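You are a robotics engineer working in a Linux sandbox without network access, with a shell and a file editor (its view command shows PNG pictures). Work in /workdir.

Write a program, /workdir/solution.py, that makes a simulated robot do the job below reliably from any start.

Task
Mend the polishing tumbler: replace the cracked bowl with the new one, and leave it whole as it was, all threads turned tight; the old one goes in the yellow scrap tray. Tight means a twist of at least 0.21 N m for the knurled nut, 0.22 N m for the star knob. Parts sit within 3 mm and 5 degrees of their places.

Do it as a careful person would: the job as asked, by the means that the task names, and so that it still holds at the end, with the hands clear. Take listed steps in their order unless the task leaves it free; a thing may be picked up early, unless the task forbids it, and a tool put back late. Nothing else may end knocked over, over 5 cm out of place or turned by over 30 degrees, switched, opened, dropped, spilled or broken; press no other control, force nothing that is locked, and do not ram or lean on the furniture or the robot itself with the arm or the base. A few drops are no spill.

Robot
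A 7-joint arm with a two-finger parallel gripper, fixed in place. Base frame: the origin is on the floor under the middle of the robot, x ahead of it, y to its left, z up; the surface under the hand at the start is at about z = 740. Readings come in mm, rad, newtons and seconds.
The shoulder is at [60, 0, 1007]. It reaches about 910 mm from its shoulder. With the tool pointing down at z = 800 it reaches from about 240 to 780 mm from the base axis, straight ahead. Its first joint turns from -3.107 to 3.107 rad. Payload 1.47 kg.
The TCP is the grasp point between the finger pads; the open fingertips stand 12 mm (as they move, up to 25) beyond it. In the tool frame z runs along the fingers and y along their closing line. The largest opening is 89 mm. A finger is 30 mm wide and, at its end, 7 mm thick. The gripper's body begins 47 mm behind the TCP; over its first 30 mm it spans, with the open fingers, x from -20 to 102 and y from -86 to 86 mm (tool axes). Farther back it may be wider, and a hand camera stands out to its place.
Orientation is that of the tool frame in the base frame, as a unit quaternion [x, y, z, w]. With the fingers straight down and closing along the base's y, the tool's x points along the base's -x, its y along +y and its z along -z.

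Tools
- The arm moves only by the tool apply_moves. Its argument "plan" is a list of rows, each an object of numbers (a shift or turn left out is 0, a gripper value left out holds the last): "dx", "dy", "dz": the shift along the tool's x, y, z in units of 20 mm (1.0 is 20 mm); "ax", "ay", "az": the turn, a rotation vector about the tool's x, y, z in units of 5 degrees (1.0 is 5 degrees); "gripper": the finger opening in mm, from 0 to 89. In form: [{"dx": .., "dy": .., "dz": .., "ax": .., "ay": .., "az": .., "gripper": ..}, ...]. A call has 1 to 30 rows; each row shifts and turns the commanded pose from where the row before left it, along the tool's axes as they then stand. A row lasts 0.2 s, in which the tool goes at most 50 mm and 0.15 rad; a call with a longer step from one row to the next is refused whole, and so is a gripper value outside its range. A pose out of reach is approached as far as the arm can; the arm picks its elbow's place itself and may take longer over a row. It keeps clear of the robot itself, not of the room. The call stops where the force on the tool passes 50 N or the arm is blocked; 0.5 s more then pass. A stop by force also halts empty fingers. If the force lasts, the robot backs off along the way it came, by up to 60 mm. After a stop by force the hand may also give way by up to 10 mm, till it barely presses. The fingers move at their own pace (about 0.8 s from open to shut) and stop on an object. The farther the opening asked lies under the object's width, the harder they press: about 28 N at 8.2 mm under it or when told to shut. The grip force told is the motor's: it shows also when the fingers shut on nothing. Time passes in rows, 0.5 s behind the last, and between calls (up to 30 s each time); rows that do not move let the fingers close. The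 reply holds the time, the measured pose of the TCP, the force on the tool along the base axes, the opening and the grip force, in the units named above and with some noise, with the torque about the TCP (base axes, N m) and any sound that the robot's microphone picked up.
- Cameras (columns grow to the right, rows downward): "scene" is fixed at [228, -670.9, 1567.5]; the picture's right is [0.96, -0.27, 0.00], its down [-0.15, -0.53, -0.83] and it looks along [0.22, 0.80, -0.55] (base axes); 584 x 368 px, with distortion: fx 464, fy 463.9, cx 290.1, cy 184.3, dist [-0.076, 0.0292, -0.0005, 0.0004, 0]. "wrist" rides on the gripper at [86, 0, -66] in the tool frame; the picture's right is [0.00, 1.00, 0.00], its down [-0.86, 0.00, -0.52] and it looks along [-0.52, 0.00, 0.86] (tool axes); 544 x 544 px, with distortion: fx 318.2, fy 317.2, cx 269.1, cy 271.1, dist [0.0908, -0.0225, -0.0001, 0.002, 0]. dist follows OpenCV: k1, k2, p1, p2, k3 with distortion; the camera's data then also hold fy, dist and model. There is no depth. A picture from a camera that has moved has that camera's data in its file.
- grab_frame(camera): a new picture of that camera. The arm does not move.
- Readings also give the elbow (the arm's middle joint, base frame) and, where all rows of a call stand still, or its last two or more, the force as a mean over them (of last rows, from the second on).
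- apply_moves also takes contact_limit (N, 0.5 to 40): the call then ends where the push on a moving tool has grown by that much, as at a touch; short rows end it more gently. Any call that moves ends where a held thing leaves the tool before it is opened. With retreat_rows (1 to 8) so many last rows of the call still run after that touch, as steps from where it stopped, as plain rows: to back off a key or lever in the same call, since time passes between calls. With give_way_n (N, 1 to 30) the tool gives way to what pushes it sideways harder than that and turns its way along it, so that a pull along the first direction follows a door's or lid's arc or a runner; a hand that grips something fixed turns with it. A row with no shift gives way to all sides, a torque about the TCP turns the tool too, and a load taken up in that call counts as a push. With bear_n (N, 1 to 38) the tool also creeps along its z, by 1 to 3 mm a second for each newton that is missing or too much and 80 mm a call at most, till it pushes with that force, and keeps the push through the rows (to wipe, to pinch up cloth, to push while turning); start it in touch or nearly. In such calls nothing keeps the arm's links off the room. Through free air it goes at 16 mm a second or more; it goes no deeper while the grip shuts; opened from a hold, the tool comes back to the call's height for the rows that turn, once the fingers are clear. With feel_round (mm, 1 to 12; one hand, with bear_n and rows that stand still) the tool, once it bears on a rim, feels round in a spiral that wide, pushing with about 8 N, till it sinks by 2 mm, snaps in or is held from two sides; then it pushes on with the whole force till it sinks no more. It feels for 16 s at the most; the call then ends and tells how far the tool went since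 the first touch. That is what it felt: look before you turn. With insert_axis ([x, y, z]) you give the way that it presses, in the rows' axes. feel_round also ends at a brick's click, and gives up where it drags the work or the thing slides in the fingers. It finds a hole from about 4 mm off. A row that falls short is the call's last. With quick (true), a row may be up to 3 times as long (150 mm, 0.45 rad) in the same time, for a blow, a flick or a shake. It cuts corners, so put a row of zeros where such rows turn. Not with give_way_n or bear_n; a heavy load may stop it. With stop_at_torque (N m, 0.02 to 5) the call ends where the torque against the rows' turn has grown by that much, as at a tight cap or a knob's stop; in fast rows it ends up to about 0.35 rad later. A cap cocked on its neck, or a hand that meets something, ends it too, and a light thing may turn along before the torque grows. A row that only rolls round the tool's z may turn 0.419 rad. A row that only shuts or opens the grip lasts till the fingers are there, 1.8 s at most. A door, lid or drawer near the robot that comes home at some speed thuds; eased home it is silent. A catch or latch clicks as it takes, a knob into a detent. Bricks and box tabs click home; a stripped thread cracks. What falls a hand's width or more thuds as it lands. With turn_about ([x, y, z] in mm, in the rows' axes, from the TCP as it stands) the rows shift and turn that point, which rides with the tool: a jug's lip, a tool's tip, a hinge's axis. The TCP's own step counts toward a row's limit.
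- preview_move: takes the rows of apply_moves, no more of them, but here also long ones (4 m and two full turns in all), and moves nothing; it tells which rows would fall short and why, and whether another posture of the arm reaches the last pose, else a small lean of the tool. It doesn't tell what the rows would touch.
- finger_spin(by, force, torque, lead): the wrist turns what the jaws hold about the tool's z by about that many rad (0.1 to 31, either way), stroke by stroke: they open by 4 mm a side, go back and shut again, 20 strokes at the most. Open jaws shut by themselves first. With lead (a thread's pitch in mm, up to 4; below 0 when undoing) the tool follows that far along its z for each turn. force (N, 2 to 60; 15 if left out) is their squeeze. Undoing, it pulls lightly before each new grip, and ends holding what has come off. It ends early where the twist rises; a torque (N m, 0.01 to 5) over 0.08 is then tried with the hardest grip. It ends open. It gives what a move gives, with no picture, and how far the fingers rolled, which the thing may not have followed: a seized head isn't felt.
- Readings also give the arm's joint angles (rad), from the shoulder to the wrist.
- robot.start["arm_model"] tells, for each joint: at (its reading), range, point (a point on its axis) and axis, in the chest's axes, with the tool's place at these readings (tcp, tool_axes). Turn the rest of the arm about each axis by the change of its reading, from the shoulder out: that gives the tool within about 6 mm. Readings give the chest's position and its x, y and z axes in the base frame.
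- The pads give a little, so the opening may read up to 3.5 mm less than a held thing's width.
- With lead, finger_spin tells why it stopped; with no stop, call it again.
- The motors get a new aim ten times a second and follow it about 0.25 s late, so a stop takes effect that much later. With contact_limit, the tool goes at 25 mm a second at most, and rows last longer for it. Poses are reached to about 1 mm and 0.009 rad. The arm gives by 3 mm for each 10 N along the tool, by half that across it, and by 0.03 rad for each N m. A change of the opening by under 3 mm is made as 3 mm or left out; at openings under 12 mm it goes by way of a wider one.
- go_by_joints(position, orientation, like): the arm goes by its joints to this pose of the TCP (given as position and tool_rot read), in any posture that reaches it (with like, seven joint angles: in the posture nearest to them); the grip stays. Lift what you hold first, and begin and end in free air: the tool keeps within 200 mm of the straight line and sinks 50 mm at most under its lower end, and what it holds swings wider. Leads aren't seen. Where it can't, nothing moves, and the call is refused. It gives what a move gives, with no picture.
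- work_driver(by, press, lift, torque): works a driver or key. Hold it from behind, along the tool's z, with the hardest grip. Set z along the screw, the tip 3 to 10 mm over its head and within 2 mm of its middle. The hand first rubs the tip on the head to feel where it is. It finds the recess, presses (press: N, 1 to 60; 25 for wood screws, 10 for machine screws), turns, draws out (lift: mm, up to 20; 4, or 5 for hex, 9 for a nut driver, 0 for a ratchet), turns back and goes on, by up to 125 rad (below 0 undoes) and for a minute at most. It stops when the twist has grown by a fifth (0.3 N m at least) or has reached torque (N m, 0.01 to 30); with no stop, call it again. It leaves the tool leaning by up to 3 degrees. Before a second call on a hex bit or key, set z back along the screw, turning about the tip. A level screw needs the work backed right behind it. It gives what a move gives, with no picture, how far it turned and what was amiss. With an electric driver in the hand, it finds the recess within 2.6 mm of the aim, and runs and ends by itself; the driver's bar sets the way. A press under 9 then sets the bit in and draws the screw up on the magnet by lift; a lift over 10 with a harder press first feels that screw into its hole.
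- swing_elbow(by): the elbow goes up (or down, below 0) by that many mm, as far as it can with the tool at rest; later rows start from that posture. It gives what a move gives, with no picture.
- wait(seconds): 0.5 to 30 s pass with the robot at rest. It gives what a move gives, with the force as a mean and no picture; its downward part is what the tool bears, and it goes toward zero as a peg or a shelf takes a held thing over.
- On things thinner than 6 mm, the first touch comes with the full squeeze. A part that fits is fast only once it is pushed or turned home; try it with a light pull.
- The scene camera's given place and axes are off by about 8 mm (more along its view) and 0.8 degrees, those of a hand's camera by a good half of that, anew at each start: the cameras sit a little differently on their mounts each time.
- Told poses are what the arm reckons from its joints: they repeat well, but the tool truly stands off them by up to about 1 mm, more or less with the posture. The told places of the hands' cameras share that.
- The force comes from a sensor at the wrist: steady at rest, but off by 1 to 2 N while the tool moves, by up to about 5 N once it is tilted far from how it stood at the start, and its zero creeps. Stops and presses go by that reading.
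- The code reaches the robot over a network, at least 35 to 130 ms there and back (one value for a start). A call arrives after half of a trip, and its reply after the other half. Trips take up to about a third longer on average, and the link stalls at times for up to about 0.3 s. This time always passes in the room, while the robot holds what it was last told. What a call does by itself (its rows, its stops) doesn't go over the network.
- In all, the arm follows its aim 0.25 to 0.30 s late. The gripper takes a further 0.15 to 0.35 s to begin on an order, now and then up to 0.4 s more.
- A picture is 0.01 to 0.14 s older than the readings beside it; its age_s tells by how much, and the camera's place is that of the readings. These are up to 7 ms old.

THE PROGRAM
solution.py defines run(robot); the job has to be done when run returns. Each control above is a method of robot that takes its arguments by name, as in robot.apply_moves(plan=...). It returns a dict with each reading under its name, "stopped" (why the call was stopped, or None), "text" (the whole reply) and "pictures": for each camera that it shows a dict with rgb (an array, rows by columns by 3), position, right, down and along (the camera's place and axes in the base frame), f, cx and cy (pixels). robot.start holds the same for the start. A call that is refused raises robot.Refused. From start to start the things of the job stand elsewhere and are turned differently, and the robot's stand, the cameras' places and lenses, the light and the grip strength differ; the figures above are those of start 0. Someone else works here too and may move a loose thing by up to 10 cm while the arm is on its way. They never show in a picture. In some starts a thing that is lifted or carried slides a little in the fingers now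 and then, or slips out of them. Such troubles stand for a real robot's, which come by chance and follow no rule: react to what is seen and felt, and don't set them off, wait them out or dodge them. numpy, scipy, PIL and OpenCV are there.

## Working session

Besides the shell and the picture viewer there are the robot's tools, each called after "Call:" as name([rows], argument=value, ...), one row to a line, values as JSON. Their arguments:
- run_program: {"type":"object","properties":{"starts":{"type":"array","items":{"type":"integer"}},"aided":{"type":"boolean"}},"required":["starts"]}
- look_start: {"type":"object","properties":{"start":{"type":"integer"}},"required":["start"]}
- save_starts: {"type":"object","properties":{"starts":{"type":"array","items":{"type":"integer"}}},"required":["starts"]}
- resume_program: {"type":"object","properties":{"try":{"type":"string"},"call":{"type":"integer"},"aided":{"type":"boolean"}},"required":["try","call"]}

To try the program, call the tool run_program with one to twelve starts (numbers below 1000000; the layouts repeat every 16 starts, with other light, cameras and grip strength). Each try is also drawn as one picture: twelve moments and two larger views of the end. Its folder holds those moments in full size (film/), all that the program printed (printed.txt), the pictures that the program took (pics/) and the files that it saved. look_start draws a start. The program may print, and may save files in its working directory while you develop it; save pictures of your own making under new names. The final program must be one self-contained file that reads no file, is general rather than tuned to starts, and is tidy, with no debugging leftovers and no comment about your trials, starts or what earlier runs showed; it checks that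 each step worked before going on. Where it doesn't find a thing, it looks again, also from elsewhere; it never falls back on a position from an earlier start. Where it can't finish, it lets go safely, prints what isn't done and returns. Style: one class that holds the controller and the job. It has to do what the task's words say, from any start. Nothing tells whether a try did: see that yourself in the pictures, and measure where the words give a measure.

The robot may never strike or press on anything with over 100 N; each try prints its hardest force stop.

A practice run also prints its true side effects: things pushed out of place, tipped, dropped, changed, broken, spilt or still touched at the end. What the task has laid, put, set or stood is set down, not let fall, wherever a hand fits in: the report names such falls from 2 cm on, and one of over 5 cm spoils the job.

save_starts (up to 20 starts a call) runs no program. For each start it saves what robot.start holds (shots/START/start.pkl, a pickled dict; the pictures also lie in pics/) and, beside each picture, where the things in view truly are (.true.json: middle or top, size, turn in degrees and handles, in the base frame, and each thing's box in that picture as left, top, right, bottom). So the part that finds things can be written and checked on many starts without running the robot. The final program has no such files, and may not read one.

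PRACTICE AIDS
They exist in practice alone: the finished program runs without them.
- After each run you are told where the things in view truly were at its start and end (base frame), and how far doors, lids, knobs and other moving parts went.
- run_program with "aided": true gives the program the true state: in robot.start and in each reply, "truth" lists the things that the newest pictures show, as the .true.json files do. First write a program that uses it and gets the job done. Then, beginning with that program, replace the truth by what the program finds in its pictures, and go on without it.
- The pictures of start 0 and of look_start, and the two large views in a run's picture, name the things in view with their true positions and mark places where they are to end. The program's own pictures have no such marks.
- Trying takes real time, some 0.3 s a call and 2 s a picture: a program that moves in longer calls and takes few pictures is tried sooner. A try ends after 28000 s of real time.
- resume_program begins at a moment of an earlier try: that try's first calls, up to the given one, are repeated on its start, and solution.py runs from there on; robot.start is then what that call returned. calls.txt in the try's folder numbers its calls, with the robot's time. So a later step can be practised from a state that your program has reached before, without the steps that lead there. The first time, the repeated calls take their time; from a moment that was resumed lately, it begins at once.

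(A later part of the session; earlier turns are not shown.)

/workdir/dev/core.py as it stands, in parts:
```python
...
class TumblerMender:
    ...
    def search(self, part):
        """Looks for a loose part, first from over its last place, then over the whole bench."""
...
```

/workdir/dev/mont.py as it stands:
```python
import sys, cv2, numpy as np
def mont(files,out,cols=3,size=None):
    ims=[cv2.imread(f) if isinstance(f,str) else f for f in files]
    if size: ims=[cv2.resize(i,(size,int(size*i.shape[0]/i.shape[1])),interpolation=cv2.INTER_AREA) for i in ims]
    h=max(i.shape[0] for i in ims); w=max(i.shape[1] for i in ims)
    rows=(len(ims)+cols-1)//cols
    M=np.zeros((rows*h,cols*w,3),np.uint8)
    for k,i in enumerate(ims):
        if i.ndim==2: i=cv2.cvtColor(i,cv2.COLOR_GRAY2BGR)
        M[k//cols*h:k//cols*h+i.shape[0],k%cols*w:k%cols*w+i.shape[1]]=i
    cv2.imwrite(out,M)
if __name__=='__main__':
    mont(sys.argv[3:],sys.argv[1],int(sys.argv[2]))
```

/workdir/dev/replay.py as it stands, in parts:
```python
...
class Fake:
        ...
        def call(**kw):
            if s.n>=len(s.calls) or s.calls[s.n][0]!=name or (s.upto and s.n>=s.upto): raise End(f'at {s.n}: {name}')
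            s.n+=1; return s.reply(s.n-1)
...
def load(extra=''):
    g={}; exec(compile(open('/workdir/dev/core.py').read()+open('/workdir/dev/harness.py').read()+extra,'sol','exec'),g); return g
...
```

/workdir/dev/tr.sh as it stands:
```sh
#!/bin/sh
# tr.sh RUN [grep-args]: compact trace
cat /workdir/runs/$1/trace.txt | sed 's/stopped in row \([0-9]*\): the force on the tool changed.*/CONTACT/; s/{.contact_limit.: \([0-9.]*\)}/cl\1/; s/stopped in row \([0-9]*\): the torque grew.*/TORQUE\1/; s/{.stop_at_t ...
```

```bash
cd /workdir/runs; T=/workdir/dev/tr.sh; echo "### 16"; $T 014_start16 150 | grep -n '^!!\|^==' | cut -c1-90 | tr '\n' ';'; echo; $T 014_start16 140 | grep -B8 -A22 -m1 '^!!' | grep -v '^ feel\|^ choose'; echo "### 20";  $T 014_start20 140 | grep -B6 -A14 -m2 '^!!' | grep -v '^ feel\|^ choose'
```

```text
### 16
41:== transfer (knob,lay_aside);78:== transfer (fibre,lay_aside);104:== transfer (lid,lay_aside);130:== transfer (nut,lay_aside);168:== transfer (steel,lay_aside);194:== transfer (cushion,lay_aside);220:== transfer (old,scrap);250:== transfer (new,put_on);274:== transfer (cushion,put_on);298:== transfer (steel,put_on);322:== transfer (nut,put_on);369:== transfer (lid,put_on);381:!! put_on: LookupError('the lid slipped from the fingers');520:!! put_on: LookupError('the lid did not go on the stud');544:== transfer (fibre,put_on);568:== transfer (knob,put_on);
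  #246 pic
 spot (view,lid,[366.0,426.0,740.0],30) -> {foot=[365.81,427.05,740.0] score=0.95} 
  #247 apply2  t549.1 p[365.8,427.0,812.1] F[0.3,0.6,-0.1] Tz0.02 g59.5 j7 0.141  
  #248 go_by0  t549.9 p[365.7,426.9,812.1] F[0.2,0.5,-0.2] Tz0.03 g59.5 j7 0.141  
  #249 apply1 cl4.0 t551.8 p[365.1,426.8,778.3] F[0.3,-0.2,-0.2] Tz0.01 g59.5 j7 0.168  
  #250 apply1  t553.5 p[365.0,426.8,778.4] F[0.6,0.1,-0.2] Tz0.02 g42.2 j7 0.168  
  #251 apply1  t554.3 p[366.0,427.2,792.9] F[0.0,0.2,-0.7] Tz0.01 g42.2 j7 0.155  
  #252 apply12  t555.6 p[365.3,427.3,916.5] F[-0.1,0.2,-0.4] Tz0.01 g25.5 j7 0.077 stopped in row 4: the held thing left the tool; the comma
!! put_on: LookupError('the lid slipped from the fingers')
  #253 apply1  t557.4 p[365.5,427.3,916.7] F[0.2,0.2,-0.1] Tz-0.01 g60.5 j7 0.077  
  #254 apply10  t560.0 p[365.1,427.9,858.6] F[0.4,-0.1,-0.3] Tz0.0 g60.5 j7 0.11  
  #255 pic
 spot (view,lid,[365.3,427.3,740.0],30) -> {foot=[366.34,424.34,740.0] score=0.94} 
  #256 apply2  t561.1 p[366.4,424.3,812.3] F[0.3,0.5,-0.1] Tz0.02 g60.5 j7 0.134  
  #257 go_by0  t561.9 p[366.1,424.2,812.3] F[0.4,0.3,0.1] Tz0.02 g60.5 j7 0.134  
  #258 apply1 cl4.0 t563.9 p[366.5,424.7,778.6] F[0.4,0.5,-0.6] Tz0.01 g60.5 j7 0.161  
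  #259 apply1  t565.8 p[366.4,424.6,778.2] F[0.5,0.4,0.2] Tz-0.01 g41.5 j7 0.161  
  #260 apply1  t566.7 p[366.6,424.3,793.6] F[0.3,0.3,-1.3] Tz0.01 g41.5 j7 0.148  
  #261 apply12  t569.9 p[509.0,335.2,996.4] F[0.3,0.0,-0.7] Tz0.01 g41.5 j7 0.056  
  #262 pic
 weigh_up (lid,view) -> True offset [-0.24,-0.56,-38.0]
  #263 apply1  t570.7 p[508.7,336.3,992.6] F[0.2,0.0,-0.9] Tz0.02 g41.5 j7 0.058  
  #264 go_by0  t571.5 p[508.7,336.1,992.4] F[0.1,0.0,-0.8] Tz0.02 g41.5 j7 0.058  
  #265 apply2 cl5.0 t575.0 p[509.5,336.0,933.5] F[-0.6,-0.3,0.6] Tz0.04 g41.5 j7 0.066 CONTACT
  #266 apply2  t576.0 p[509.3,335.8,935.3] F[0.2,0.1,-0.8] Tz0.01 g41.5 j7 0.066  
  #267 apply1 cl5.0 t577.0 p[509.4,336.0,933.3] F[0.0,-0.2,0.0] Tz0.01 g41.5 j7 0.066 CONTACT
  #268 apply2  t578.2 p[508.0,336.2,935.2] F[0.1,0.1,-0.7] Tz0.02 g41.5 j7 0.068  
  #269 apply1 cl5.0 t579.3 p[508.7,336.4,933.4] F[-0.1,-0.2,-0.1] Tz0.03 g41.5 j7 0.068 CONTACT
### 20
  #114 go_by0  t271.9 p[489.4,318.0,988.4] F[0.7,-0.2,0.2] Tz0.0 g39.2 j7 -0.058  
  #115 apply3 cl4.0 t275.9 p[489.2,318.2,904.9] F[0.3,0.0,0.2] Tz0.0 g39.2 j7 -0.077  
  #116 apply1  t277.2 p[489.2,318.1,905.2] F[0.6,-0.5,0.6] Tz0.0 g28.1 j7 -0.077  
  #117 apply1  t278.0 p[489.2,318.1,905.2] F[0.4,-0.1,0.5] Tz0.0 g28.1 j7 -0.077  
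  #118 apply2 cl5.0 t279.6 p[489.4,317.5,921.9] F[0.7,-2.1,-0.5] Tz-0.04 g7.2 j7 -0.068 CONTACT
!! take_off: LookupError('the steel washer slipped from the fingers')
  #119 apply1  t280.8 p[489.1,318.5,921.9] F[0.6,0.1,-0.3] Tz0.0 g41.2 j7 -0.066  
  #120 apply4  t282.2 p[489.0,318.5,996.6] F[0.5,0.0,0.0] Tz0.0 g41.2 j7 -0.044  
  #121 pic
 spot (view,old,[489.06,318.02,825.0],120) -> {foot=[488.27,318.57,825.0] score=0.64} 
 follow_stud (view) -> True axis [488.83,318.28]
  #122 apply1  t283.1 p[489.2,318.5,987.9] F[0.5,0.0,-0.2] Tz0.0 g41.2 j7 -0.054  
  #123 go_by0  t283.9 p[489.1,318.5,987.9] F[0.4,0.2,0.1] Tz0.0 g41.2 j7 -0.045  
  #124 apply3 cl4.0 t287.8 p[489.0,318.4,904.6] F[0.5,0.3,0.1] Tz0.0 g41.2 j7 -0.063  
  #125 apply1  t289.4 p[489.1,318.2,904.7] F[1.1,-0.6,0.5] Tz-0.01 g28.1 j7 -0.063  
  #126 apply1  t290.2 p[489.1,318.2,904.7] F[1.1,-0.6,0.6] Tz-0.01 g28.1 j7 -0.063  
  #127 apply2 cl5.0 t293.8 p[489.7,318.2,980.2] F[0.8,0.3,-0.3] Tz-0.01 g28.1 j7 -0.044  
 slide (979.60,4) -> True 
--
  #220 apply1  t455.1 p[571.4,460.6,800.7] F[0.9,-0.3,0.4] Tz0.0 g40.3 j7 0.922  
  #221 go_by0  t455.9 p[571.2,460.7,800.4] F[0.9,-0.2,0.3] Tz-0.01 g40.3 j7 0.922  
  #222 apply1 cl4.0 t457.9 p[571.1,460.7,767.0] F[0.9,-0.2,0.4] Tz0.0 g40.3 j7 0.923  
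  #223 apply1  t459.2 p[571.0,460.6,766.9] F[1.0,-0.3,0.5] Tz0.0 g27.2 j7 0.923  
  #224 apply1  t460.0 p[570.6,460.4,780.1] F[1.1,-0.1,-1.4] Tz-0.01 g27.2 j7 0.922  
  #225 apply30  t461.4 p[570.6,460.3,920.4] F[1.1,-0.2,-0.4] Tz-0.02 g0.0 j7 0.916 stopped in row 4: the held thing left the tool; the comma
!! put_on: LookupError('the knurled nut slipped from the fingers')
  #226 apply1  t463.2 p[570.8,460.4,920.7] F[1.1,-0.3,0.2] Tz-0.01 g38.9 j7 0.916  
  #227 apply11  t466.7 p[570.7,460.3,812.6] F[0.8,0.2,0.3] Tz-0.01 g38.9 j7 1.065  
  #228 pic
 spot (view,nut,[570.6,460.3,740.0],30) -> None 
  #229 apply1  t469.0 p[570.4,460.7,811.8] F[0.9,0.0,0.3] Tz-0.01 g88.7 j7 1.066  
  #230 apply12  t472.0 p[569.7,459.8,1036.0] F[0.9,-0.2,0.3] Tz0.0 g88.7 j7 0.054  
  #231 pic
 spot (view,nut,[570.6,460.3,740.0],150) -> {foot=[582.86,505.3,740.0] score=0.98} 
  #232 apply1  t473.9 p[569.9,459.9,1036.8] F[0.4,0.3,0.2] Tz0.0 g38.9 j7 0.058  
  #233 apply8  t476.1 p[580.2,503.1,816.0] F[0.7,0.2,0.5] Tz0.0 g38.9 j7 0.236  
  #234 pic
 spot (view,nut,[582.86,505.3,740.0],30) -> {foot=[582.55,505.56,740.0] score=0.79} 
```

```bash
cd /workdir/runs; T=/workdir/dev/tr.sh; $T 014_start16 120 | sed -n '405,440p;505,543p' | grep -v '^ feel\|^ choose'; echo "### 20";  $T 014_start20 130 | sed -n '/#234 pic/,/#262/p' | grep -v '^ feel\|^ choose'; python3 - <<'EOF'
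import pickle
for run,ns,name in (('014_start20',range(221,245),'nut'),('014_start16',range(245,265),'lid')):
    d=pickle.load(open(f'/workdir/runs/{run}/calls.pkl','rb'))
    last=None
    for n in ns:
        r=d['calls'][n-1][2]
        for t in r.get('truth') or []:
            if name in t['name'] and (t['centre'],t['tilt'])!=last: last=(t['centre'],t['tilt']); print(n,d['calls'][n-1][0],r.get('position'),t['centre'],t['yaw'],t['tilt'],t['foot_top_z'])
EOF
```

```text
  #270 apply2  t580.3 p[509.0,334.9,934.8] F[0.4,-0.2,-1.2] Tz0.01 g41.5 j7 0.065  
  #271 apply1 cl5.0 t581.4 p[510.7,336.2,934.7] F[2.9,3.5,0.6] Tz-0.01 g42.2 j7 0.065 CONTACT
  #272 apply2  t582.4 p[510.8,336.1,935.4] F[3.0,2.1,-1.1] Tz0.02 g41.5 j7 0.065  
  #273 apply1 cl5.0 t583.5 p[510.7,336.3,934.4] F[2.8,1.8,-0.3] Tz0.0 g41.5 j7 0.065 CONTACT
  #274 apply2  t584.7 p[510.5,336.1,935.8] F[2.7,1.8,-1.4] Tz-0.02 g41.5 j7 0.065  
  #275 apply1 cl5.0 t585.8 p[510.8,336.6,933.9] F[0.1,-0.1,0.6] Tz0.01 g41.5 j7 0.066 CONTACT
  #276 apply2  t586.8 p[510.7,336.4,936.3] F[1.8,1.9,-1.0] Tz-0.01 g41.5 j7 0.065  
  #277 apply1 cl5.0 t587.9 p[510.9,336.4,934.0] F[1.6,2.1,-0.2] Tz-0.01 g41.5 j7 0.066 CONTACT
  #278 apply2  t588.9 p[510.9,336.1,935.2] F[1.5,2.3,-1.4] Tz-0.03 g41.5 j7 0.065  
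  #279 apply1 cl5.0 t590.0 p[511.9,336.2,933.9] F[0.1,0.3,0.0] Tz0.04 g41.5 j7 0.065 CONTACT
  #280 apply2  t591.0 p[511.1,335.8,936.9] F[1.1,3.2,-1.1] Tz0.0 g41.5 j7 0.061  
  #281 apply1 cl5.0 t592.1 p[511.0,336.2,933.9] F[1.5,2.8,-0.7] Tz0.02 g41.5 j7 0.065 CONTACT
  #282 apply2  t593.1 p[510.9,335.9,935.9] F[1.5,2.7,-1.2] Tz-0.01 g41.5 j7 0.065  
 slide (923.00,7.00) -> False 
  #283 apply2 cl5.0 t596.0 p[510.4,334.9,992.7] F[0.1,0.2,-0.7] Tz0.02 g41.5 j7 0.056  
 slide (992.00,4) -> True 
  #284 apply3  t597.2 p[508.4,335.9,996.5] F[0.2,0.2,-1.0] Tz0.01 g41.5 j7 0.058  
  #285 pic
 weigh_up (lid,view) -> True offset [6.11,0.16,-38.0]
  #286 apply1  t598.1 p[504.2,331.5,992.0] F[0.2,0.3,-0.8] Tz0.01 g41.5 j7 0.054  
  #287 go_by0  t598.9 p[504.3,331.6,992.3] F[0.2,0.4,-0.8] Tz0.02 g41.5 j7 0.054  
  #288 apply2 cl5.0 t601.3 p[504.7,332.0,958.9] F[0.1,0.1,0.2] Tz0.02 g41.5 j7 0.059 CONTACT
  #289 apply2  t602.3 p[504.6,331.0,960.7] F[0.2,-0.1,-0.9] Tz0.0 g41.5 j7 0.058  
  #290 apply1 cl5.0 t603.4 p[505.1,331.1,958.9] F[0.0,0.2,-0.1] Tz0.01 g41.5 j7 0.058 CONTACT
  #291 apply2  t604.4 p[503.5,332.6,960.0] F[0.3,0.2,-0.9] Tz0.01 g41.5 j7 0.061  
  #292 apply1 cl5.0 t605.6 p[503.6,332.9,958.8] F[0.0,-0.1,-0.1] Tz0.02 g41.5 j7 0.061 CONTACT
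  #333 apply2 cl4.0 t654.0 p[483.0,506.1,790.6] F[-0.1,0.1,-1.0] Tz0.0 g41.5 j7 0.138  
  #334 apply1 cl3.0 t655.1 p[483.1,505.9,785.4] F[0.3,0.2,-1.2] Tz0.01 g41.5 j7 0.138 CONTACT
  #335 apply1  t656.5 p[483.1,506.0,785.5] F[0.2,0.2,-0.5] Tz0.0 g59.8 j7 0.138  
  #336 apply2  t657.7 p[482.8,506.1,831.2] F[0.0,-0.1,-0.4] Tz0.02 g59.8 j7 0.127  
  #337 apply11  t660.6 p[508.7,334.3,997.0] F[0.2,-0.3,-0.5] Tz0.01 g59.8 j7 0.051  
  #338 pic
 spot (view,new,[508.99,335.01,825.0],120) -> {foot=[511.86,336.03,825.0] score=0.66} 
  #339 apply5  t662.3 p[511.9,336.9,1076.9] F[0.3,0.2,-0.3] Tz0.01 g59.8 j7 0.049  
  #340 pic
 spot (view,new,[511.86,336.03,825.0],120) -> {foot=[512.18,336.61,825.0] score=0.68} 
  #341 apply3  t663.7 p[512.2,336.4,997.2] F[0.3,0.2,-0.1] Tz0.0 g59.8 j7 0.052  
  #342 pic
 spot (view,new,[511.86,336.03,825.0],120) -> {foot=[512.05,337.44,825.0] score=0.67} 
 follow_stud (view) -> True axis [510.87,335.88]
!! put_on: LookupError('the lid did not go on the stud')
  #343 apply1  t664.8 p[511.7,336.3,996.8] F[-0.1,-0.1,0.0] Tz0.0 g59.8 j7 0.052  
  #344 apply10  t667.4 p[486.8,509.9,859.4] F[0.1,0.1,0.2] Tz0.0 g59.8 j7 0.122  
  #345 pic
 spot (view,lid,[486.0,510.0,740.0],30) -> {foot=[483.23,505.3,740.0] score=0.96} 
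  #346 apply2  t668.5 p[483.2,505.7,813.5] F[-0.4,0.0,0.1] Tz0.0 g59.8 j7 0.133  
  #347 go_by0  t669.3 p[482.9,505.5,813.0] F[-0.2,-0.3,0.0] Tz0.01 g59.8 j7 0.133  
  #348 apply1 cl4.0 t671.2 p[482.9,505.6,778.3] F[0.2,0.0,-0.1] Tz0.02 g59.8 j7 0.14  
  #349 apply1  t673.0 p[482.9,505.5,778.2] F[0.0,0.2,0.0] Tz0.0 g41.5 j7 0.14  
  #350 apply1  t674.0 p[483.1,505.2,793.5] F[0.3,0.3,-1.3] Tz0.01 g41.5 j7 0.136  
  #351 apply12  t677.0 p[510.0,335.9,996.5] F[-0.3,0.1,-1.1] Tz0.01 g41.5 j7 0.054  
  #352 pic
 weigh_up (lid,view) -> True offset [0.07,-0.46,-38.0]
  #353 apply1  t677.8 p[510.3,336.3,992.4] F[0.0,0.3,-1.0] Tz0.01 g41.5 j7 0.056  
  #354 go_by0  t678.6 p[510.4,336.4,992.6] F[0.1,0.3,-1.0] Tz0.01 g41.5 j7 0.056  
  #355 apply2 cl5.0 t682.3 p[511.2,336.9,927.3] F[0.0,0.2,0.0] Tz0.03 g41.5 j7 0.066 CONTACT
 slide (923.00,7.00) -> True 
  #356 apply3  t683.5 p[511.3,335.4,930.4] F[-0.9,2.7,-1.7] Tz0.01 g41.5 j7 0.059  
  #357 apply2  t684.5 p[510.9,336.3,927.3] F[-0.2,0.0,-0.1] Tz0.03 g41.5 j7 0.066  
 hangs_on_stud () -> True 
  #358 apply1  t685.7 p[510.8,336.3,927.3] F[0.0,0.1,-0.7] Tz0.01 g59.8 j7 0.066  
  #359 apply2  t686.7 p[510.4,336.1,996.6] F[-0.1,0.4,-0.9] Tz0.0 g59.8 j7 0.056  
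### 20
  #234 pic
 spot (view,nut,[582.86,505.3,740.0],30) -> {foot=[582.55,505.56,740.0] score=0.79} 
  #235 apply1  t477.1 p[578.7,502.9,803.5] F[0.8,0.0,0.2] Tz0.01 g38.9 j7 0.239  
  #236 go_by0  t477.9 p[578.8,502.9,803.6] F[0.7,0.0,0.2] Tz0.0 g38.9 j7 0.239  
  #237 apply1 cl4.0 t479.8 p[579.0,503.0,768.9] F[0.8,0.1,0.3] Tz0.0 g38.9 j7 0.244  
  #238 apply1  t481.2 p[579.0,503.1,768.9] F[0.8,0.3,0.1] Tz0.0 g27.2 j7 0.244  
  #239 apply1  t482.2 p[579.5,503.0,783.7] F[0.6,0.1,0.0] Tz0.0 g27.2 j7 0.243  
  #240 apply26  t487.9 p[492.1,316.4,1000.6] F[1.4,-0.2,-0.3] Tz0.0 g27.2 j7 -2.162  
  #241 pic
 spot (view,new,[488.92,318.11,825.0],120) -> {foot=[489.69,319.21,825.0] score=0.46} 
 follow_stud (view) -> False axis [488.92,318.11]
 spot (view,nut,[488.13,317.68,971.51],10) -> {foot=[486.93,318.41,971.51] score=0.36} 
 weigh_up (nut,view) -> True offset [5.54,-0.32,-28.74]
  #242 apply1  t488.9 p[494.1,316.4,983.8] F[0.8,-0.2,0.0] Tz-0.01 g27.2 j7 -2.162  
  #243 go_by0  t489.7 p[493.9,316.3,983.4] F[1.5,-0.6,-0.2] Tz-0.01 g27.2 j7 -2.162  
  #244 apply2 cl5.0 t491.0 p[494.1,316.5,975.2] F[1.0,-0.6,-0.8] Tz-0.01 g27.2 j7 -2.162 CONTACT
  #245 apply2  t492.0 p[495.4,316.0,977.1] F[1.1,-0.5,-0.2] Tz-0.01 g27.2 j7 -2.164  
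  #246 apply2 cl5.0 t493.1 p[495.3,315.9,975.8] F[1.1,-0.3,-0.5] Tz0.0 g27.2 j7 -2.164 CONTACT
  #247 apply2  t494.1 p[493.1,316.3,978.3] F[0.9,-0.3,0.1] Tz-0.01 g27.2 j7 -2.164  
  #248 apply2 cl5.0 t497.0 p[493.3,316.7,931.0] F[1.0,-1.2,-0.3] Tz-0.02 g27.2 j7 -2.161 CONTACT
  #249 apply2  t498.0 p[493.4,316.3,932.8] F[-0.1,0.9,0.0] Tz-0.01 g27.2 j7 -2.164  
  #250 apply1 cl5.0 t499.5 p[492.9,315.9,918.9] F[-0.7,1.5,0.9] Tz-0.02 g27.2 j7 -2.164 CONTACT
 slide (915.24,7.00) -> True 
  #251 apply1  t500.7 p[493.9,314.5,919.1] F[0.8,-0.3,0.7] Tz-0.01 g39.2 j7 -2.166  
  #252 apply6  t503.5 p[489.6,317.5,920.7] F[-0.4,-2.5,7.1] Tz-0.01 g16.7 j7 -2.073  
  #253 apply11 tq0.1 t507.9 p[489.5,317.7,919.8] F[0.3,-2.4,7.0] Tz0.01 g16.7 j7 2.213  
  #254 apply15  t513.2 p[488.5,318.0,916.8] F[0.3,-0.4,2.2] Tz0.0 g27.5 j7 -2.075  
  #255 apply11 tq0.1 t516.4 p[489.0,317.0,915.4] F[1.6,-1.7,0.7] Tz-0.01 g27.2 j7 2.215  
  #256 apply15  t521.4 p[488.5,317.2,916.3] F[0.4,-0.3,2.7] Tz0.0 g28.1 j7 -2.075  
  #257 apply11 tq0.1 t524.1 p[488.7,317.1,914.7] F[0.8,-0.2,0.2] Tz-0.01 g27.5 j7 2.208  
  #258 apply15  t528.6 p[488.4,317.3,915.4] F[0.2,-0.5,2.6] Tz-0.01 g28.1 j7 -2.07  
  #259 apply11 tq0.1 t531.8 p[488.7,317.4,914.2] F[0.5,-0.1,0.3] Tz-0.01 g28.1 j7 2.213  
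  #260 apply15  t536.7 p[488.5,317.5,914.7] F[-0.2,-0.6,2.6] Tz-0.02 g27.5 j7 -2.075  
  #261 apply11 tq0.1 t540.3 p[488.4,317.3,913.6] F[2.9,0.7,0.3] Tz0.0 g27.2 j7 2.215  
  #262 apply15  t545.8 p[488.7,318.0,914.1] F[-0.1,-0.7,2.4] Tz-0.02 g28.1 j7 -2.077  
221 go_by_joints [571.2, 460.7, 800.4] [572.0, 460.0, 748.0] -176.0 0 [740.0, 756.0]
224 apply_moves [570.6, 460.4, 780.1] [571.0, 460.0, 761.0] -176.0 0 [753.0, 769.0]
225 apply_moves [570.6, 460.3, 920.4] [581.0, 504.0, 751.0] 141.0 177 [742.0, 760.0]
226 apply_moves [570.8, 460.4, 920.7] [583.0, 504.0, 748.0] 138.0 180 [740.0, 756.0]
238 apply_moves [579.0, 503.1, 768.9] [582.0, 505.0, 748.0] 139.0 180 [740.0, 756.0]
239 apply_moves [579.5, 503.0, 783.7] [582.0, 505.0, 763.0] 139.0 180 [755.0, 771.0]
240 apply_moves [492.1, 316.4, 1000.6] [489.0, 317.0, 978.0] -94.0 178 [970.0, 987.0]
242 apply_moves [494.1, 316.4, 983.8] [491.0, 317.0, 961.0] -94.0 178 [953.0, 970.0]
244 apply_moves [494.1, 316.5, 975.2] [491.0, 317.0, 953.0] -94.0 180 [945.0, 961.0]
245 apply_moves [366.0, 426.5, 858.7] [366.0, 428.0, 758.0] 13.0 0 [740.0, 776.0]
251 apply_moves [366.0, 427.2, 792.9] [366.0, 428.0, 773.0] 13.0 0 [755.0, 791.0]
252 apply_moves [365.3, 427.3, 916.5] [366.0, 425.0, 758.0] 11.0 0 [740.0, 776.0]
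260 apply_moves [366.6, 424.3, 793.6] [366.0, 425.0, 774.0] 11.0 0 [756.0, 792.0]
261 apply_moves [509.0, 335.2, 996.4] [509.0, 336.0, 976.0] -7.0 0 [958.0, 995.0]
262 grab_frame None [509.0, 335.0, 976.0] -7.0 0 [958.0, 995.0]
263 apply_moves [508.7, 336.3, 992.6] [509.0, 336.0, 972.0] -7.0 0 [954.0, 991.0]
```

```bash
cd /workdir/runs; cat > /workdir/dev/truth.py <<'EOF'
import pickle,sys
run,name,a,b=sys.argv[1:5]
d=pickle.load(open(f'/workdir/runs/{run}/calls.pkl','rb')); last=None
for n in range(int(a),int(b)+1):
    r=d['calls'][n-1][2]
    if isinstance(r,str): continue
    for t in r.get('truth') or []:
        if name in t['name'] and 'centre' in t and (t['centre'],t['tilt'])!=last: last=(t['centre'],t['tilt']); print(n,d['calls'][n-1][0][:5],r.get('position'),t['centre'],t['yaw'],t['tilt'],t['foot_top_z'])
EOF
python3 ../dev/truth.py 014_start16 lid 263 290; python3 ../dev/truth.py 014_start16 lid 330 336; T=/workdir/dev/tr.sh; echo "### 24"; $T 014_start24 120 | sed -n '/== transfer (new/,/!! put_on/p' | grep -v '^ feel\|^ choose' | head -48;  python3 ../dev/truth.py 014_start24 'new bowl' 160 172
```

```text
263 apply [508.7, 336.3, 992.6] [509.0, 336.0, 972.0] -7.0 0 [954.0, 991.0]
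265 apply [509.5, 336.0, 933.5] [510.0, 336.0, 907.0] -8.0 0 [889.0, 925.0]
266 apply [509.3, 335.8, 935.3] [509.0, 336.0, 909.0] -8.0 0 [891.0, 927.0]
267 apply [509.4, 336.0, 933.3] [510.0, 336.0, 907.0] -8.0 0 [889.0, 925.0]
268 apply [508.0, 336.2, 935.2] [508.0, 336.0, 909.0] -8.0 0 [890.0, 927.0]
269 apply [508.7, 336.4, 933.4] [509.0, 337.0, 907.0] -8.0 0 [889.0, 925.0]
270 apply [509.0, 334.9, 934.8] [509.0, 335.0, 908.0] -8.0 0 [890.0, 927.0]
271 apply [510.7, 336.2, 934.7] [510.0, 336.0, 908.0] -6.0 0 [889.0, 926.0]
272 apply [510.8, 336.1, 935.4] [510.0, 336.0, 908.0] -6.0 1 [889.0, 928.0]
273 apply [510.7, 336.3, 934.4] [510.0, 336.0, 907.0] -7.0 0 [889.0, 926.0]
274 apply [510.5, 336.1, 935.8] [510.0, 336.0, 909.0] -7.0 0 [890.0, 927.0]
275 apply [510.8, 336.6, 933.9] [510.0, 336.0, 907.0] -7.0 0 [889.0, 925.0]
276 apply [510.7, 336.4, 936.3] [510.0, 336.0, 909.0] -7.0 0 [891.0, 928.0]
277 apply [510.9, 336.4, 934.0] [511.0, 336.0, 907.0] -7.0 0 [889.0, 925.0]
278 apply [510.9, 336.1, 935.2] [510.0, 336.0, 908.0] -7.0 0 [890.0, 926.0]
279 apply [511.9, 336.2, 933.9] [511.0, 336.0, 907.0] -7.0 0 [889.0, 925.0]
280 apply [511.1, 335.8, 936.9] [511.0, 336.0, 910.0] -7.0 0 [891.0, 928.0]
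281 apply [511.0, 336.2, 933.9] [511.0, 336.0, 907.0] -7.0 0 [889.0, 925.0]
282 apply [510.9, 335.9, 935.9] [510.0, 336.0, 909.0] -7.0 0 [891.0, 927.0]
283 apply [510.4, 334.9, 992.7] [510.0, 335.0, 966.0] -7.0 0 [947.0, 984.0]
284 apply [508.4, 335.9, 996.5] [508.0, 336.0, 970.0] -7.0 0 [951.0, 988.0]
285 grab_ None [508.0, 335.0, 970.0] -7.0 0 [951.0, 988.0]
286 apply [504.2, 331.5, 992.0] [504.0, 331.0, 965.0] -7.0 0 [947.0, 984.0]
288 apply [504.7, 332.0, 958.9] [504.0, 332.0, 932.0] -7.0 0 [914.0, 950.0]
289 apply [504.6, 331.0, 960.7] [504.0, 331.0, 934.0] -7.0 0 [915.0, 952.0]
290 apply [505.1, 331.1, 958.9] [505.0, 331.0, 932.0] -7.0 0 [914.0, 950.0]
330 apply [482.4, 506.3, 853.6] [482.0, 506.0, 827.0] 6.0 2 [806.0, 849.0]
332 apply [482.4, 505.8, 843.6] [482.0, 506.0, 817.0] 6.0 2 [796.0, 839.0]
333 apply [483.0, 506.1, 790.6] [483.0, 506.0, 764.0] 6.0 2 [743.0, 785.0]
334 apply [483.1, 505.9, 785.4] [483.0, 506.0, 759.0] 6.0 0 [741.0, 778.0]
335 apply [483.1, 506.0, 785.5] [483.0, 506.0, 758.0] 6.0 0 [740.0, 776.0]
### 24
== transfer (new,put_on)
  #161 apply1  t364.9 p[540.7,93.6,1230.2] F[-0.5,-0.2,0.2] Tz0.01 g31.6 j7 -0.023  
  #162 apply16  t369.5 p[560.1,480.1,897.3] F[-0.9,0.2,-0.4] Tz0.0 g31.6 j7 0.096  
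  #163 pic
 spot (view,new,[509.83,532.53,740.0],30) -> {foot=[510.25,530.57,740.0] score=0.43} 
  #164 apply2  t371.4 p[561.0,477.6,850.6] F[-0.5,-0.1,-0.5] Tz0.0 g31.6 j7 0.105  
  #165 go_by0  t372.3 p[560.2,478.2,850.7] F[-0.4,0.0,-0.4] Tz0.0 g31.6 j7 0.106  
  #166 apply1 cl4.0 t374.3 p[560.7,477.8,816.2] F[-0.5,0.1,-0.1] Tz0.0 g31.6 j7 0.112  
  #167 apply1  t375.7 p[560.7,477.8,817.4] F[-0.6,0.1,-0.3] Tz0.02 g4.1 j7 0.112  
  #168 apply1  t376.7 p[560.1,478.8,831.3] F[-0.4,0.5,-1.8] Tz0.0 g4.1 j7 0.112  
  #169 apply21  t381.5 p[366.3,256.0,1034.2] F[-0.3,-0.1,-1.4] Tz0.0 g4.1 j7 1.52  
  #170 pic
 weigh_up (new,view) -> True offset [4.03,70.06,-76.0]
  #171 apply1  t382.5 p[366.6,260.9,1030.9] F[-0.4,0.1,-1.8] Tz0.0 g4.1 j7 1.522  
  #172 go_by0  t383.3 p[366.4,260.8,1030.3] F[-0.6,0.3,-2.0] Tz0.0 g4.1 j7 1.522  
  #173 apply4 cl5.0 t384.9 p[367.1,259.4,1018.1] F[0.0,-1.4,-0.9] Tz-0.07 g4.1 j7 1.524 CONTACT
  #174 apply2  t385.9 p[367.0,260.0,1019.7] F[-0.1,-1.4,-1.3] Tz-0.09 g4.1 j7 1.525  
  #175 apply4 cl5.0 t388.7 p[367.1,258.8,973.9] F[0.3,-2.7,-0.7] Tz-0.18 g4.3 j7 1.531 CONTACT
  #176 apply2  t389.8 p[367.1,258.9,974.6] F[0.6,-2.6,-2.1] Tz-0.2 g4.3 j7 1.531  
  #177 apply2 cl5.0 t393.5 p[366.7,257.7,906.1] F[-0.1,-3.3,-1.4] Tz-0.21 g4.1 j7 1.538 CONTACT
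  #178 apply2  t394.6 p[367.1,257.8,907.7] F[0.3,-2.7,-2.1] Tz-0.2 g4.3 j7 1.539  
  #179 apply1 cl5.0 t395.7 p[367.0,257.6,905.7] F[-1.2,-2.8,-1.1] Tz-0.13 g4.1 j7 1.536 CONTACT
  #180 apply2  t396.7 p[366.8,257.6,907.7] F[-0.4,-1.4,-2.0] Tz-0.09 g4.1 j7 1.536  
  #181 apply1 cl5.0 t397.8 p[367.0,257.0,905.6] F[-0.8,-1.1,0.2] Tz-0.07 g4.1 j7 1.531 CONTACT
  #182 apply2  t398.8 p[366.9,257.2,907.0] F[-0.3,-1.0,-2.1] Tz-0.11 g4.1 j7 1.529  
  #183 apply1 cl5.0 t399.9 p[367.3,256.8,905.6] F[-0.6,-0.8,0.1] Tz-0.06 g4.1 j7 1.524 CONTACT
  #184 apply2  t401.0 p[366.6,256.6,907.3] F[0.0,-0.4,-1.6] Tz-0.05 g4.1 j7 1.525  
  #185 apply1 cl5.0 t402.1 p[367.1,256.7,905.5] F[-1.5,-0.9,0.5] Tz-0.04 g4.1 j7 1.524 CONTACT
  #186 apply2  t403.1 p[366.8,256.4,907.3] F[-0.6,0.2,-1.9] Tz0.0 g4.1 j7 1.522  
  #187 apply1 cl5.0 t404.3 p[367.0,256.4,905.5] F[-0.6,0.1,-0.1] Tz0.0 g4.1 j7 1.522 CONTACT
  #188 apply2  t405.3 p[366.6,255.3,907.9] F[1.3,1.8,-2.3] Tz-0.03 g4.1 j7 1.52  
  #189 apply1 cl5.0 t406.4 p[366.4,255.0,905.7] F[-0.3,0.7,-1.7] Tz-0.01 g4.1 j7 1.518 CONTACT
  #190 apply2  t407.4 p[367.7,256.6,907.1] F[-0.5,0.2,-1.6] Tz-0.01 g4.1 j7 1.52  
 slide (897.00,7.00) -> False 
  #191 apply4 cl5.0 t413.0 p[367.5,256.7,1030.4] F[-0.6,0.1,-1.6] Tz-0.01 g4.1 j7 1.503  
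 slide (1030.00,4) -> True 
  #192 apply3  t414.2 p[366.4,260.9,1034.3] F[-0.5,0.3,-2.0] Tz0.0 g4.1 j7 1.513  
  #193 pic
 weigh_up (new,view) -> True offset [4.38,69.52,-76.0]
  #194 apply1  t415.1 p[366.7,261.4,1030.2] F[-0.7,0.2,-1.6] Tz0.0 g4.1 j7 1.513  
  #195 go_by0  t416.0 p[366.8,261.4,1030.5] F[-0.7,0.1,-1.7] Tz0.0 g4.1 j7 1.513  
  #196 apply4 cl5.0 t417.5 p[367.2,259.3,1016.7] F[0.2,-2.1,-1.7] Tz-0.18 g4.3 j7 1.522 CONTACT
  #197 apply2  t418.6 p[366.5,259.6,1019.1] F[-0.4,-1.6,-1.1] Tz-0.14 g4.3 j7 1.518  
  #198 apply4 cl5.0 t421.4 p[367.1,258.8,973.8] F[0.3,-2.7,-1.6] Tz-0.2 g4.3 j7 1.524 CONTACT
  #199 apply2  t422.4 p[367.1,259.1,974.7] F[0.0,-2.9,-2.4] Tz-0.22 g4.3 j7 1.527  
  #200 apply2 cl5.0 t423.5 p[367.6,258.6,973.7] F[-1.0,-2.8,-0.7] Tz-0.17 g4.3 j7 1.522 CONTACT
  #201 apply2  t424.5 p[367.4,259.1,974.2] F[-0.7,-2.7,-2.0] Tz-0.16 g4.3 j7 1.522  
  #202 apply2 cl5.0 t428.2 p[367.1,257.5,906.1] F[-2.3,-3.1,-0.4] Tz-0.13 g4.1 j7 1.529 CONTACT
160 grab_ None [511.0, 531.0, 775.0] -91.0 0 [740.0, 810.0]
167 apply [560.7, 477.8, 817.4] [511.0, 530.0, 775.0] -91.0 0 [740.0, 810.0]
168 apply [560.1, 478.8, 831.3] [510.0, 531.0, 789.0] -91.0 0 [753.0, 825.0]
169 apply [366.3, 256.0, 1034.2] [422.0, 302.0, 988.0] 175.0 1 [952.0, 1024.0]
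170 grab_ None [422.0, 302.0, 989.0] 175.0 1 [953.0, 1025.0]
171 apply [366.6, 260.9, 1030.9] [421.0, 308.0, 984.0] 176.0 1 [948.0, 1021.0]
172 go_by [366.4, 260.8, 1030.3] [421.0, 307.0, 984.0] 176.0 1 [947.0, 1020.0]
```

```bash
cd /workdir/runs; cat > /workdir/dev/pic.py <<'EOF'
"""pic.py OUT COLS SCALE run:call[:x0,y0,x1,y1] ..."""
import sys; sys.path.insert(0,'/workdir/dev')
from replay import *
from mont import mont
ims=[]
for a in sys.argv[4:]:
    p=a.split(':'); f=Fake(p[0]); im=cv2.imread(f.file[int(p[1])-1])
    if len(p)>2: x0,y0,x1,y1=map(int,p[2].split(',')); im=im[y0:y1,x0:x1]
    s=float(sys.argv[3]); ims.append(cv2.resize(im,None,fx=s,fy=s,interpolation=cv2.INTER_CUBIC if s>1 else cv2.INTER_AREA))
mont(ims,sys.argv[1],int(sys.argv[2]))
EOF
/workdir/dev/tr.sh 014_start20 100 | grep -B1 'spot (view,nut' | grep -v '^--' | head -14
```

```text
  #104 pic
 spot (view,nut,[570.9,461.6,790.45],10) -> {foot=[569.85,463.0,790.45] score=0.85} 
  #219 pic
 spot (view,nut,[570.0,462.0,740.0],30) -> {foot=[570.88,460.66,740.0] score=0.91} 
  #228 pic
 spot (view,nut,[570.6,460.3,740.0],30) -> None 
  #231 pic
 spot (view,nut,[570.6,460.3,740.0],150) -> {foot=[582.86,505.3,740.0] score=0.98} 
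  #234 pic
 spot (view,nut,[582.86,505.3,740.0],30) -> {foot=[582.55,505.56,740.0] score=0.79} 
 follow_stud (view) -> False axis [488.92,318.11]
 spot (view,nut,[488.13,317.68,971.51],10) -> {foot=[486.93,318.41,971.51] score=0.36} 
 follow_stud (view) -> True axis [488.93,317.98]
 spot (view,nut,[488.5,318.4,970.95],10) -> None 
```

```bash
cd /workdir/runs; python3 ../dev/pic.py /tmp/m.png 3 3 014_start20:219:190,190,350,350 014_start20:234:190,190,350,350 014_start20:241:190,270,350,430 014_start20:104:190,270,350,430 014_start20:231:150,100,310,260 014_start16:262:190,270,350,430; python3 - <<'EOF'
import re,glob,collections,numpy as np
R=collections.defaultdict(list)
for f in sorted(glob.glob('/workdir/runs/014_*/trace.txt')):
    nom=None
    for l in open(f):
        if l.startswith('== transfer'): step=l.split()[2]+l.split()[3] if len(l.split())>3 else l.split()[2]; first=True; nom=0
        m=re.search(r'choose .*offset=\[([-\d.]+)',l)
        if m and 'put_on' in step and first: nom=float(m.group(1))
        m=re.match(r' weigh_up \((\w+),view\) -> (\w+) offset \[(.*)\]',l)
        if m and first:
            o=eval(m.group(3)); first=False
            R[step].append(f"{o[0]-nom:.1f}/{o[1]:.1f}" if m.group(2)=='True' else 'none')
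for k,v in R.items(): print(k,' '.join(v))
EOF
```

```text
Traceback (most recent call last):
  File "<stdin>", line 8, in <module>
NameError: name 'step' is not defined
```

View /tmp/m.png

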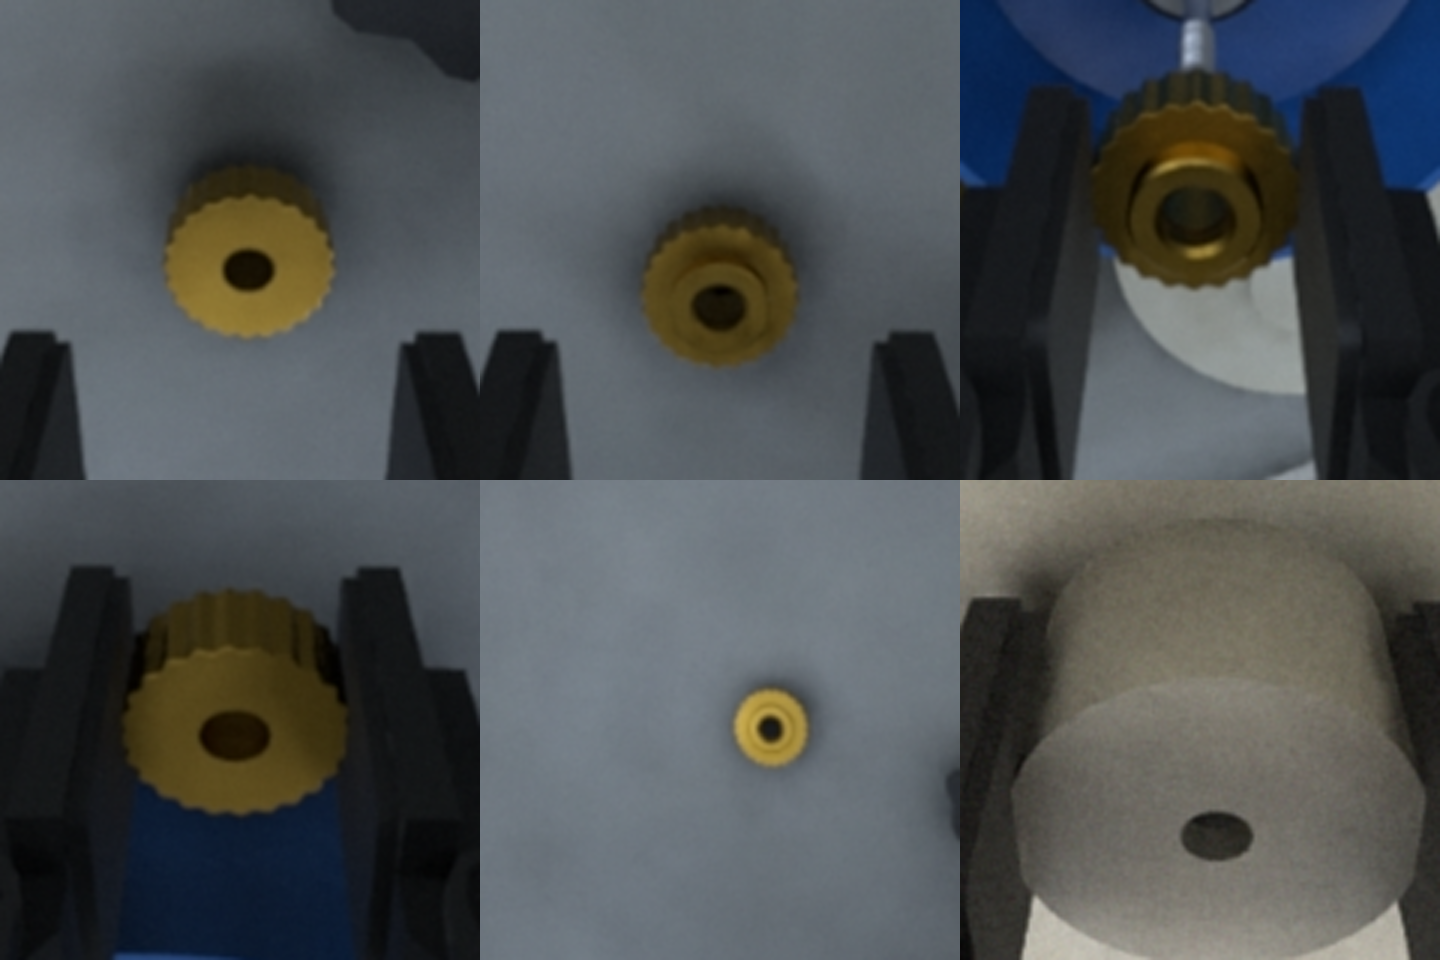

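```bash
cd /workdir/runs; cat > ../dev/offs.py <<'EOF'
import re,glob,collections,sys
R=collections.defaultdict(list)
for f in sorted(glob.glob(f'/workdir/runs/{sys.argv[1]}_*/trace.txt')):
    step='';first=False;nom=0
    for l in open(f):
        if l.startswith('== transfer'): step=l.split('(')[1].strip()[:-1]; first=True; nom=0
        m=re.search(r'choose .*offset=\[([-\d.]+)',l)
        if m and first: nom=float(m.group(1))
        m=re.match(r' weigh_up \((\w+),view\) -> (\w+) offset \[(.*)\]',l)
        if m and first:
            o=eval(m.group(3)); first=False
            R[step].append(f"{o[0]-nom:.1f}/{o[1]:.1f}" if m.group(2)=='True' else 'none')
for k,v in R.items(): print(k,' '.join(v))
EOF
python3 ../dev/offs.py 014; for s in 18 30 23; do echo "## $s"; ../dev/tr.sh 014_start$s 100 | awk '/^== /{t=$3} /CONTACT/&&/cl5/{print t,$1,$5,$6}' | tr '\n' ';' | cut -c1-1500; echo; done
```

```text
knob,lay_aside -0.0/0.7 2.9/-0.4 -0.4/1.3 0.8/0.1 2.7/0.6 1.8/-0.3 -0.5/0.8 -0.6/0.4 0.7/-0.5 1.2/0.1 -0.9/-0.1 -1.2/-0.4
fibre,lay_aside 1.1/-0.3 0.5/-0.4 0.5/1.6 0.9/-0.7 0.5/0.6 -0.1/-0.2 -0.6/0.6 -0.1/-0.9 0.8/1.1 0.2/0.8 0.7/0.2 -0.2/-0.4
lid,lay_aside -0.1/0.8 -0.1/-0.9 -0.4/1.1 0.2/-0.3 1.3/1.0 0.6/0.1 0.3/-0.1 0.8/-0.2 0.1/0.6 0.2/0.6 0.6/-0.8 -0.2/0.2
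nut,lay_aside -0.8/-0.2 -1.4/-1.0 -1.0/0.5 -1.2/-0.1 -1.7/0.3 -1.9/-0.2 -0.9/0.9 -1.3/-0.1 -3.0/1.3 -1.3/0.4 -0.5/-0.8 -4.3/-0.1
steel,lay_aside 0.3/-0.3 -0.3/-0.8 -0.4/0.5 -0.3/0.1 -0.5/1.1 0.1/-0.4 -0.6/0.2 1.3/0.2 0.1/0.6 0.6/0.4 0.8/-0.8 -0.3/-0.6
cushion,lay_aside -0.0/-0.0 -1.2/-0.4 0.4/1.1 0.0/0.1 -0.1/0.9 -0.5/-0.6 2.1/0.8 0.4/0.1 0.6/-0.1 0.7/0.3 0.1/-1.4 0.2/0.1
old,scrap -0.1/71.8 0.5/71.5 2.0/72.6 1.9/71.4 3.3/71.0 2.3/71.7 0.5/71.7 -0.6/71.9 1.2/72.9 -0.2/71.8 5.0/67.1 -1.6/72.6
new,put_on 0.6/72.0 1.9/72.6 -0.5/-74.6 1.3/71.8 0.0/72.8 0.7/72.8 4.0/70.1 -1.8/74.3 -6.8/74.8 0.8/71.9 -0.3/71.6
cushion,put_on 0.7/0.1 0.3/-1.0 -0.1/1.5 -1.0/-0.3 0.0/1.1 0.2/0.9 0.6/-0.7 0.6/0.5 1.0/1.2 0.6/-1.2 -0.4/-0.2
steel,put_on 0.3/-0.4 -1.5/-1.3 -0.2/1.2 -0.1/-0.3 -1.1/0.8 -0.3/-0.1 -0.5/-0.6 -1.0/0.9 0.1/1.2 0.0/-0.9 -1.4/-0.4
nut,put_on -0.1/0.8 -2.2/0.1 -1.3/-0.8 -0.9/0.6 1.4/-0.3 -0.1/0.2 -0.9/0.4 -0.1/-0.5 0.0/-0.3 -1.2/0.4 1.5/-0.5
lid,put_on -0.2/-0.6 0.4/-1.2 0.5/0.9 0.1/-0.1 -0.8/0.4 -1.4/-0.4 0.1/0.6 1.1/1.0 0.4/-0.6 -1.7/-1.1
fibre,put_on 0.6/0.0 0.3/-0.7 0.5/0.4 1.1/-0.2 -1.2/0.4 -1.2/-0.3 -0.6/0.7 -0.1/0.8 -0.0/-0.5 -0.3/0.1
knob,put_on 0.1/0.4 -1.1/-0.3 0.3/-0.1 0.3/0.7 1.1/0.6 -1.1/0.2 -1.7/-0.2 0.8/-0.8 -1.1/0.6 1.1/-0.7
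## 18
(new,put_on) #173 p[434.0,431.0,901.2] F[1.7,-0.2,0.5];(steel,put_on) #205 p[483.4,486.3,904.9] F[0.3,0.5,0.7];(nut,put_on) #220 p[480.9,485.9,919.2] F[0.0,0.8,0.5];(lid,put_on) #256 p[477.3,483.9,928.5] F[-3.1,2.5,-0.9];(fibre,put_on) #275 p[480.5,489.0,951.2] F[0.1,0.6,0.6];(knob,put_on) #291 p[480.4,489.5,973.8] F[0.9,0.4,1.2];(knob,put_on) #293 p[479.9,489.0,971.1] F[0.0,-0.4,-0.4];(knob,put_on) #295 p[480.3,488.8,968.1] F[-2.7,-1.7,-0.6];(knob,put_on) #297 p[479.9,488.3,963.5] F[1.0,1.2,0.5];

## 30
(new,put_on) #172 p[382.0,367.3,901.1] F[0.4,-0.4,-0.4];(cushion,put_on) #189 p[429.3,421.9,971.5] F[0.2,-0.4,-0.5];(cushion,put_on) #191 p[429.6,422.1,970.4] F[0.3,-0.4,-0.8];(cushion,put_on) #193 p[428.5,422.5,971.3] F[0.6,-0.7,-0.4];(cushion,put_on) #195 p[429.8,420.2,908.0] F[2.0,-0.3,-1.5];(steel,put_on) #212 p[430.6,421.6,926.8] F[0.2,-0.4,-0.7];(steel,put_on) #214 p[431.2,421.7,925.1] F[-0.1,-1.4,-0.3];(steel,put_on) #216 p[430.7,421.0,905.2] F[0.6,-0.6,0.3];(nut,put_on) #231 p[432.6,420.6,918.2] F[0.8,-0.4,-0.2];(lid,put_on) #267 p[431.1,424.3,952.6] F[0.4,-0.3,-0.3];(lid,put_on) #269 p[432.0,424.0,952.6] F[-0.2,-0.7,-0.1];(lid,put_on) #271 p[430.3,425.3,952.5] F[0.0,-0.6,-0.3];(lid,put_on) #273 p[430.5,422.2,952.0] F[-0.3,-1.5,-0.3];(lid,put_on) #275 p[430.8,422.8,952.2] F[-0.1,-0.5,0.1];(lid,put_on) #277 p[429.8,420.9,927.2] F[0.6,-3.4,0.2];(fibre,put_on) #294 p[431.1,422.4,972.4] F[0.0,-0.3,0.3];(fibre,put_on) #296 p[431.7,421.7,971.8] F[0.1,-0.4,-0.2];(fibre,put_on) #298 p[430.3,422.9,971.9] F[0.1,-0.6,0.3];(fibre,put_on) #300 p[431.0,421.0,970.1] F[-0.1,-0.8,-0.2];(fibre,put_on) #302 p[431.6,422.8,970.8] F[0.1,-0.3,-0.3];(fibre,put_on) #304 p[430.5,421.3,969.3] F[0.9,-2.2,-0.7];(fibre,put_on) #306 p[430.0,420.3,964.9] F[-0.1,-0.5,0.4];(fibre,put_on) #308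 p[430.1,420.6,964.8] F[-0.9,-4.2,0.2];(fibre,put_on) #310 p[429.9,420.6,953.4] F[0.4,-3.4,0.4];(knob,put_on) #325 p[432.7,420.7,964.0] F[1.1,-2.7,0.8];

## 23
(new,put_on) #172 p[370.4,368.5,901.2] F[-0.5,-0.5,0.4];(steel,put_on) #204 p[417.6,422.2,905.0] F[-0.3,-0.2,-0.3];(nut,put_on) #219 p[418.1,422.8,918.4] F[-0.4,-0.5,0.2];(lid,put_on) #255 p[419.3,423.2,951.2] F[-1.1,-1.2,-0.4];(lid,put_on) #257 p[418.3,422.5,927.2] F[-0.6,-0.2,0.0];(fibre,put_on) #274 p[419.0,423.4,970.3] F[-0.7,-0.2,0.4];(fibre,put_on) #276 p[420.9,423.8,971.7] F[-0.1,-0.2,0.1];(fibre,put_on) #278 p[419.0,423.9,970.4] F[-0.5,-0.5,0.3];(fibre,put_on) #280 p[419.1,422.9,969.9] F[-1.3,-0.7,-0.5];(fibre,put_on) #282 p[419.0,423.0,950.9] F[-0.3,-0.2,0.7];(knob,put_on) #297 p[419.2,423.4,971.3] F[-0.4,-1.2,-0.8];(knob,put_on) #299 p[419.0,423.0,971.3] F[0.0,0.0,-0.3];(knob,put_on) #301 p[418.8,422.7,963.9] F[1.0,-1.8,0.4];
```

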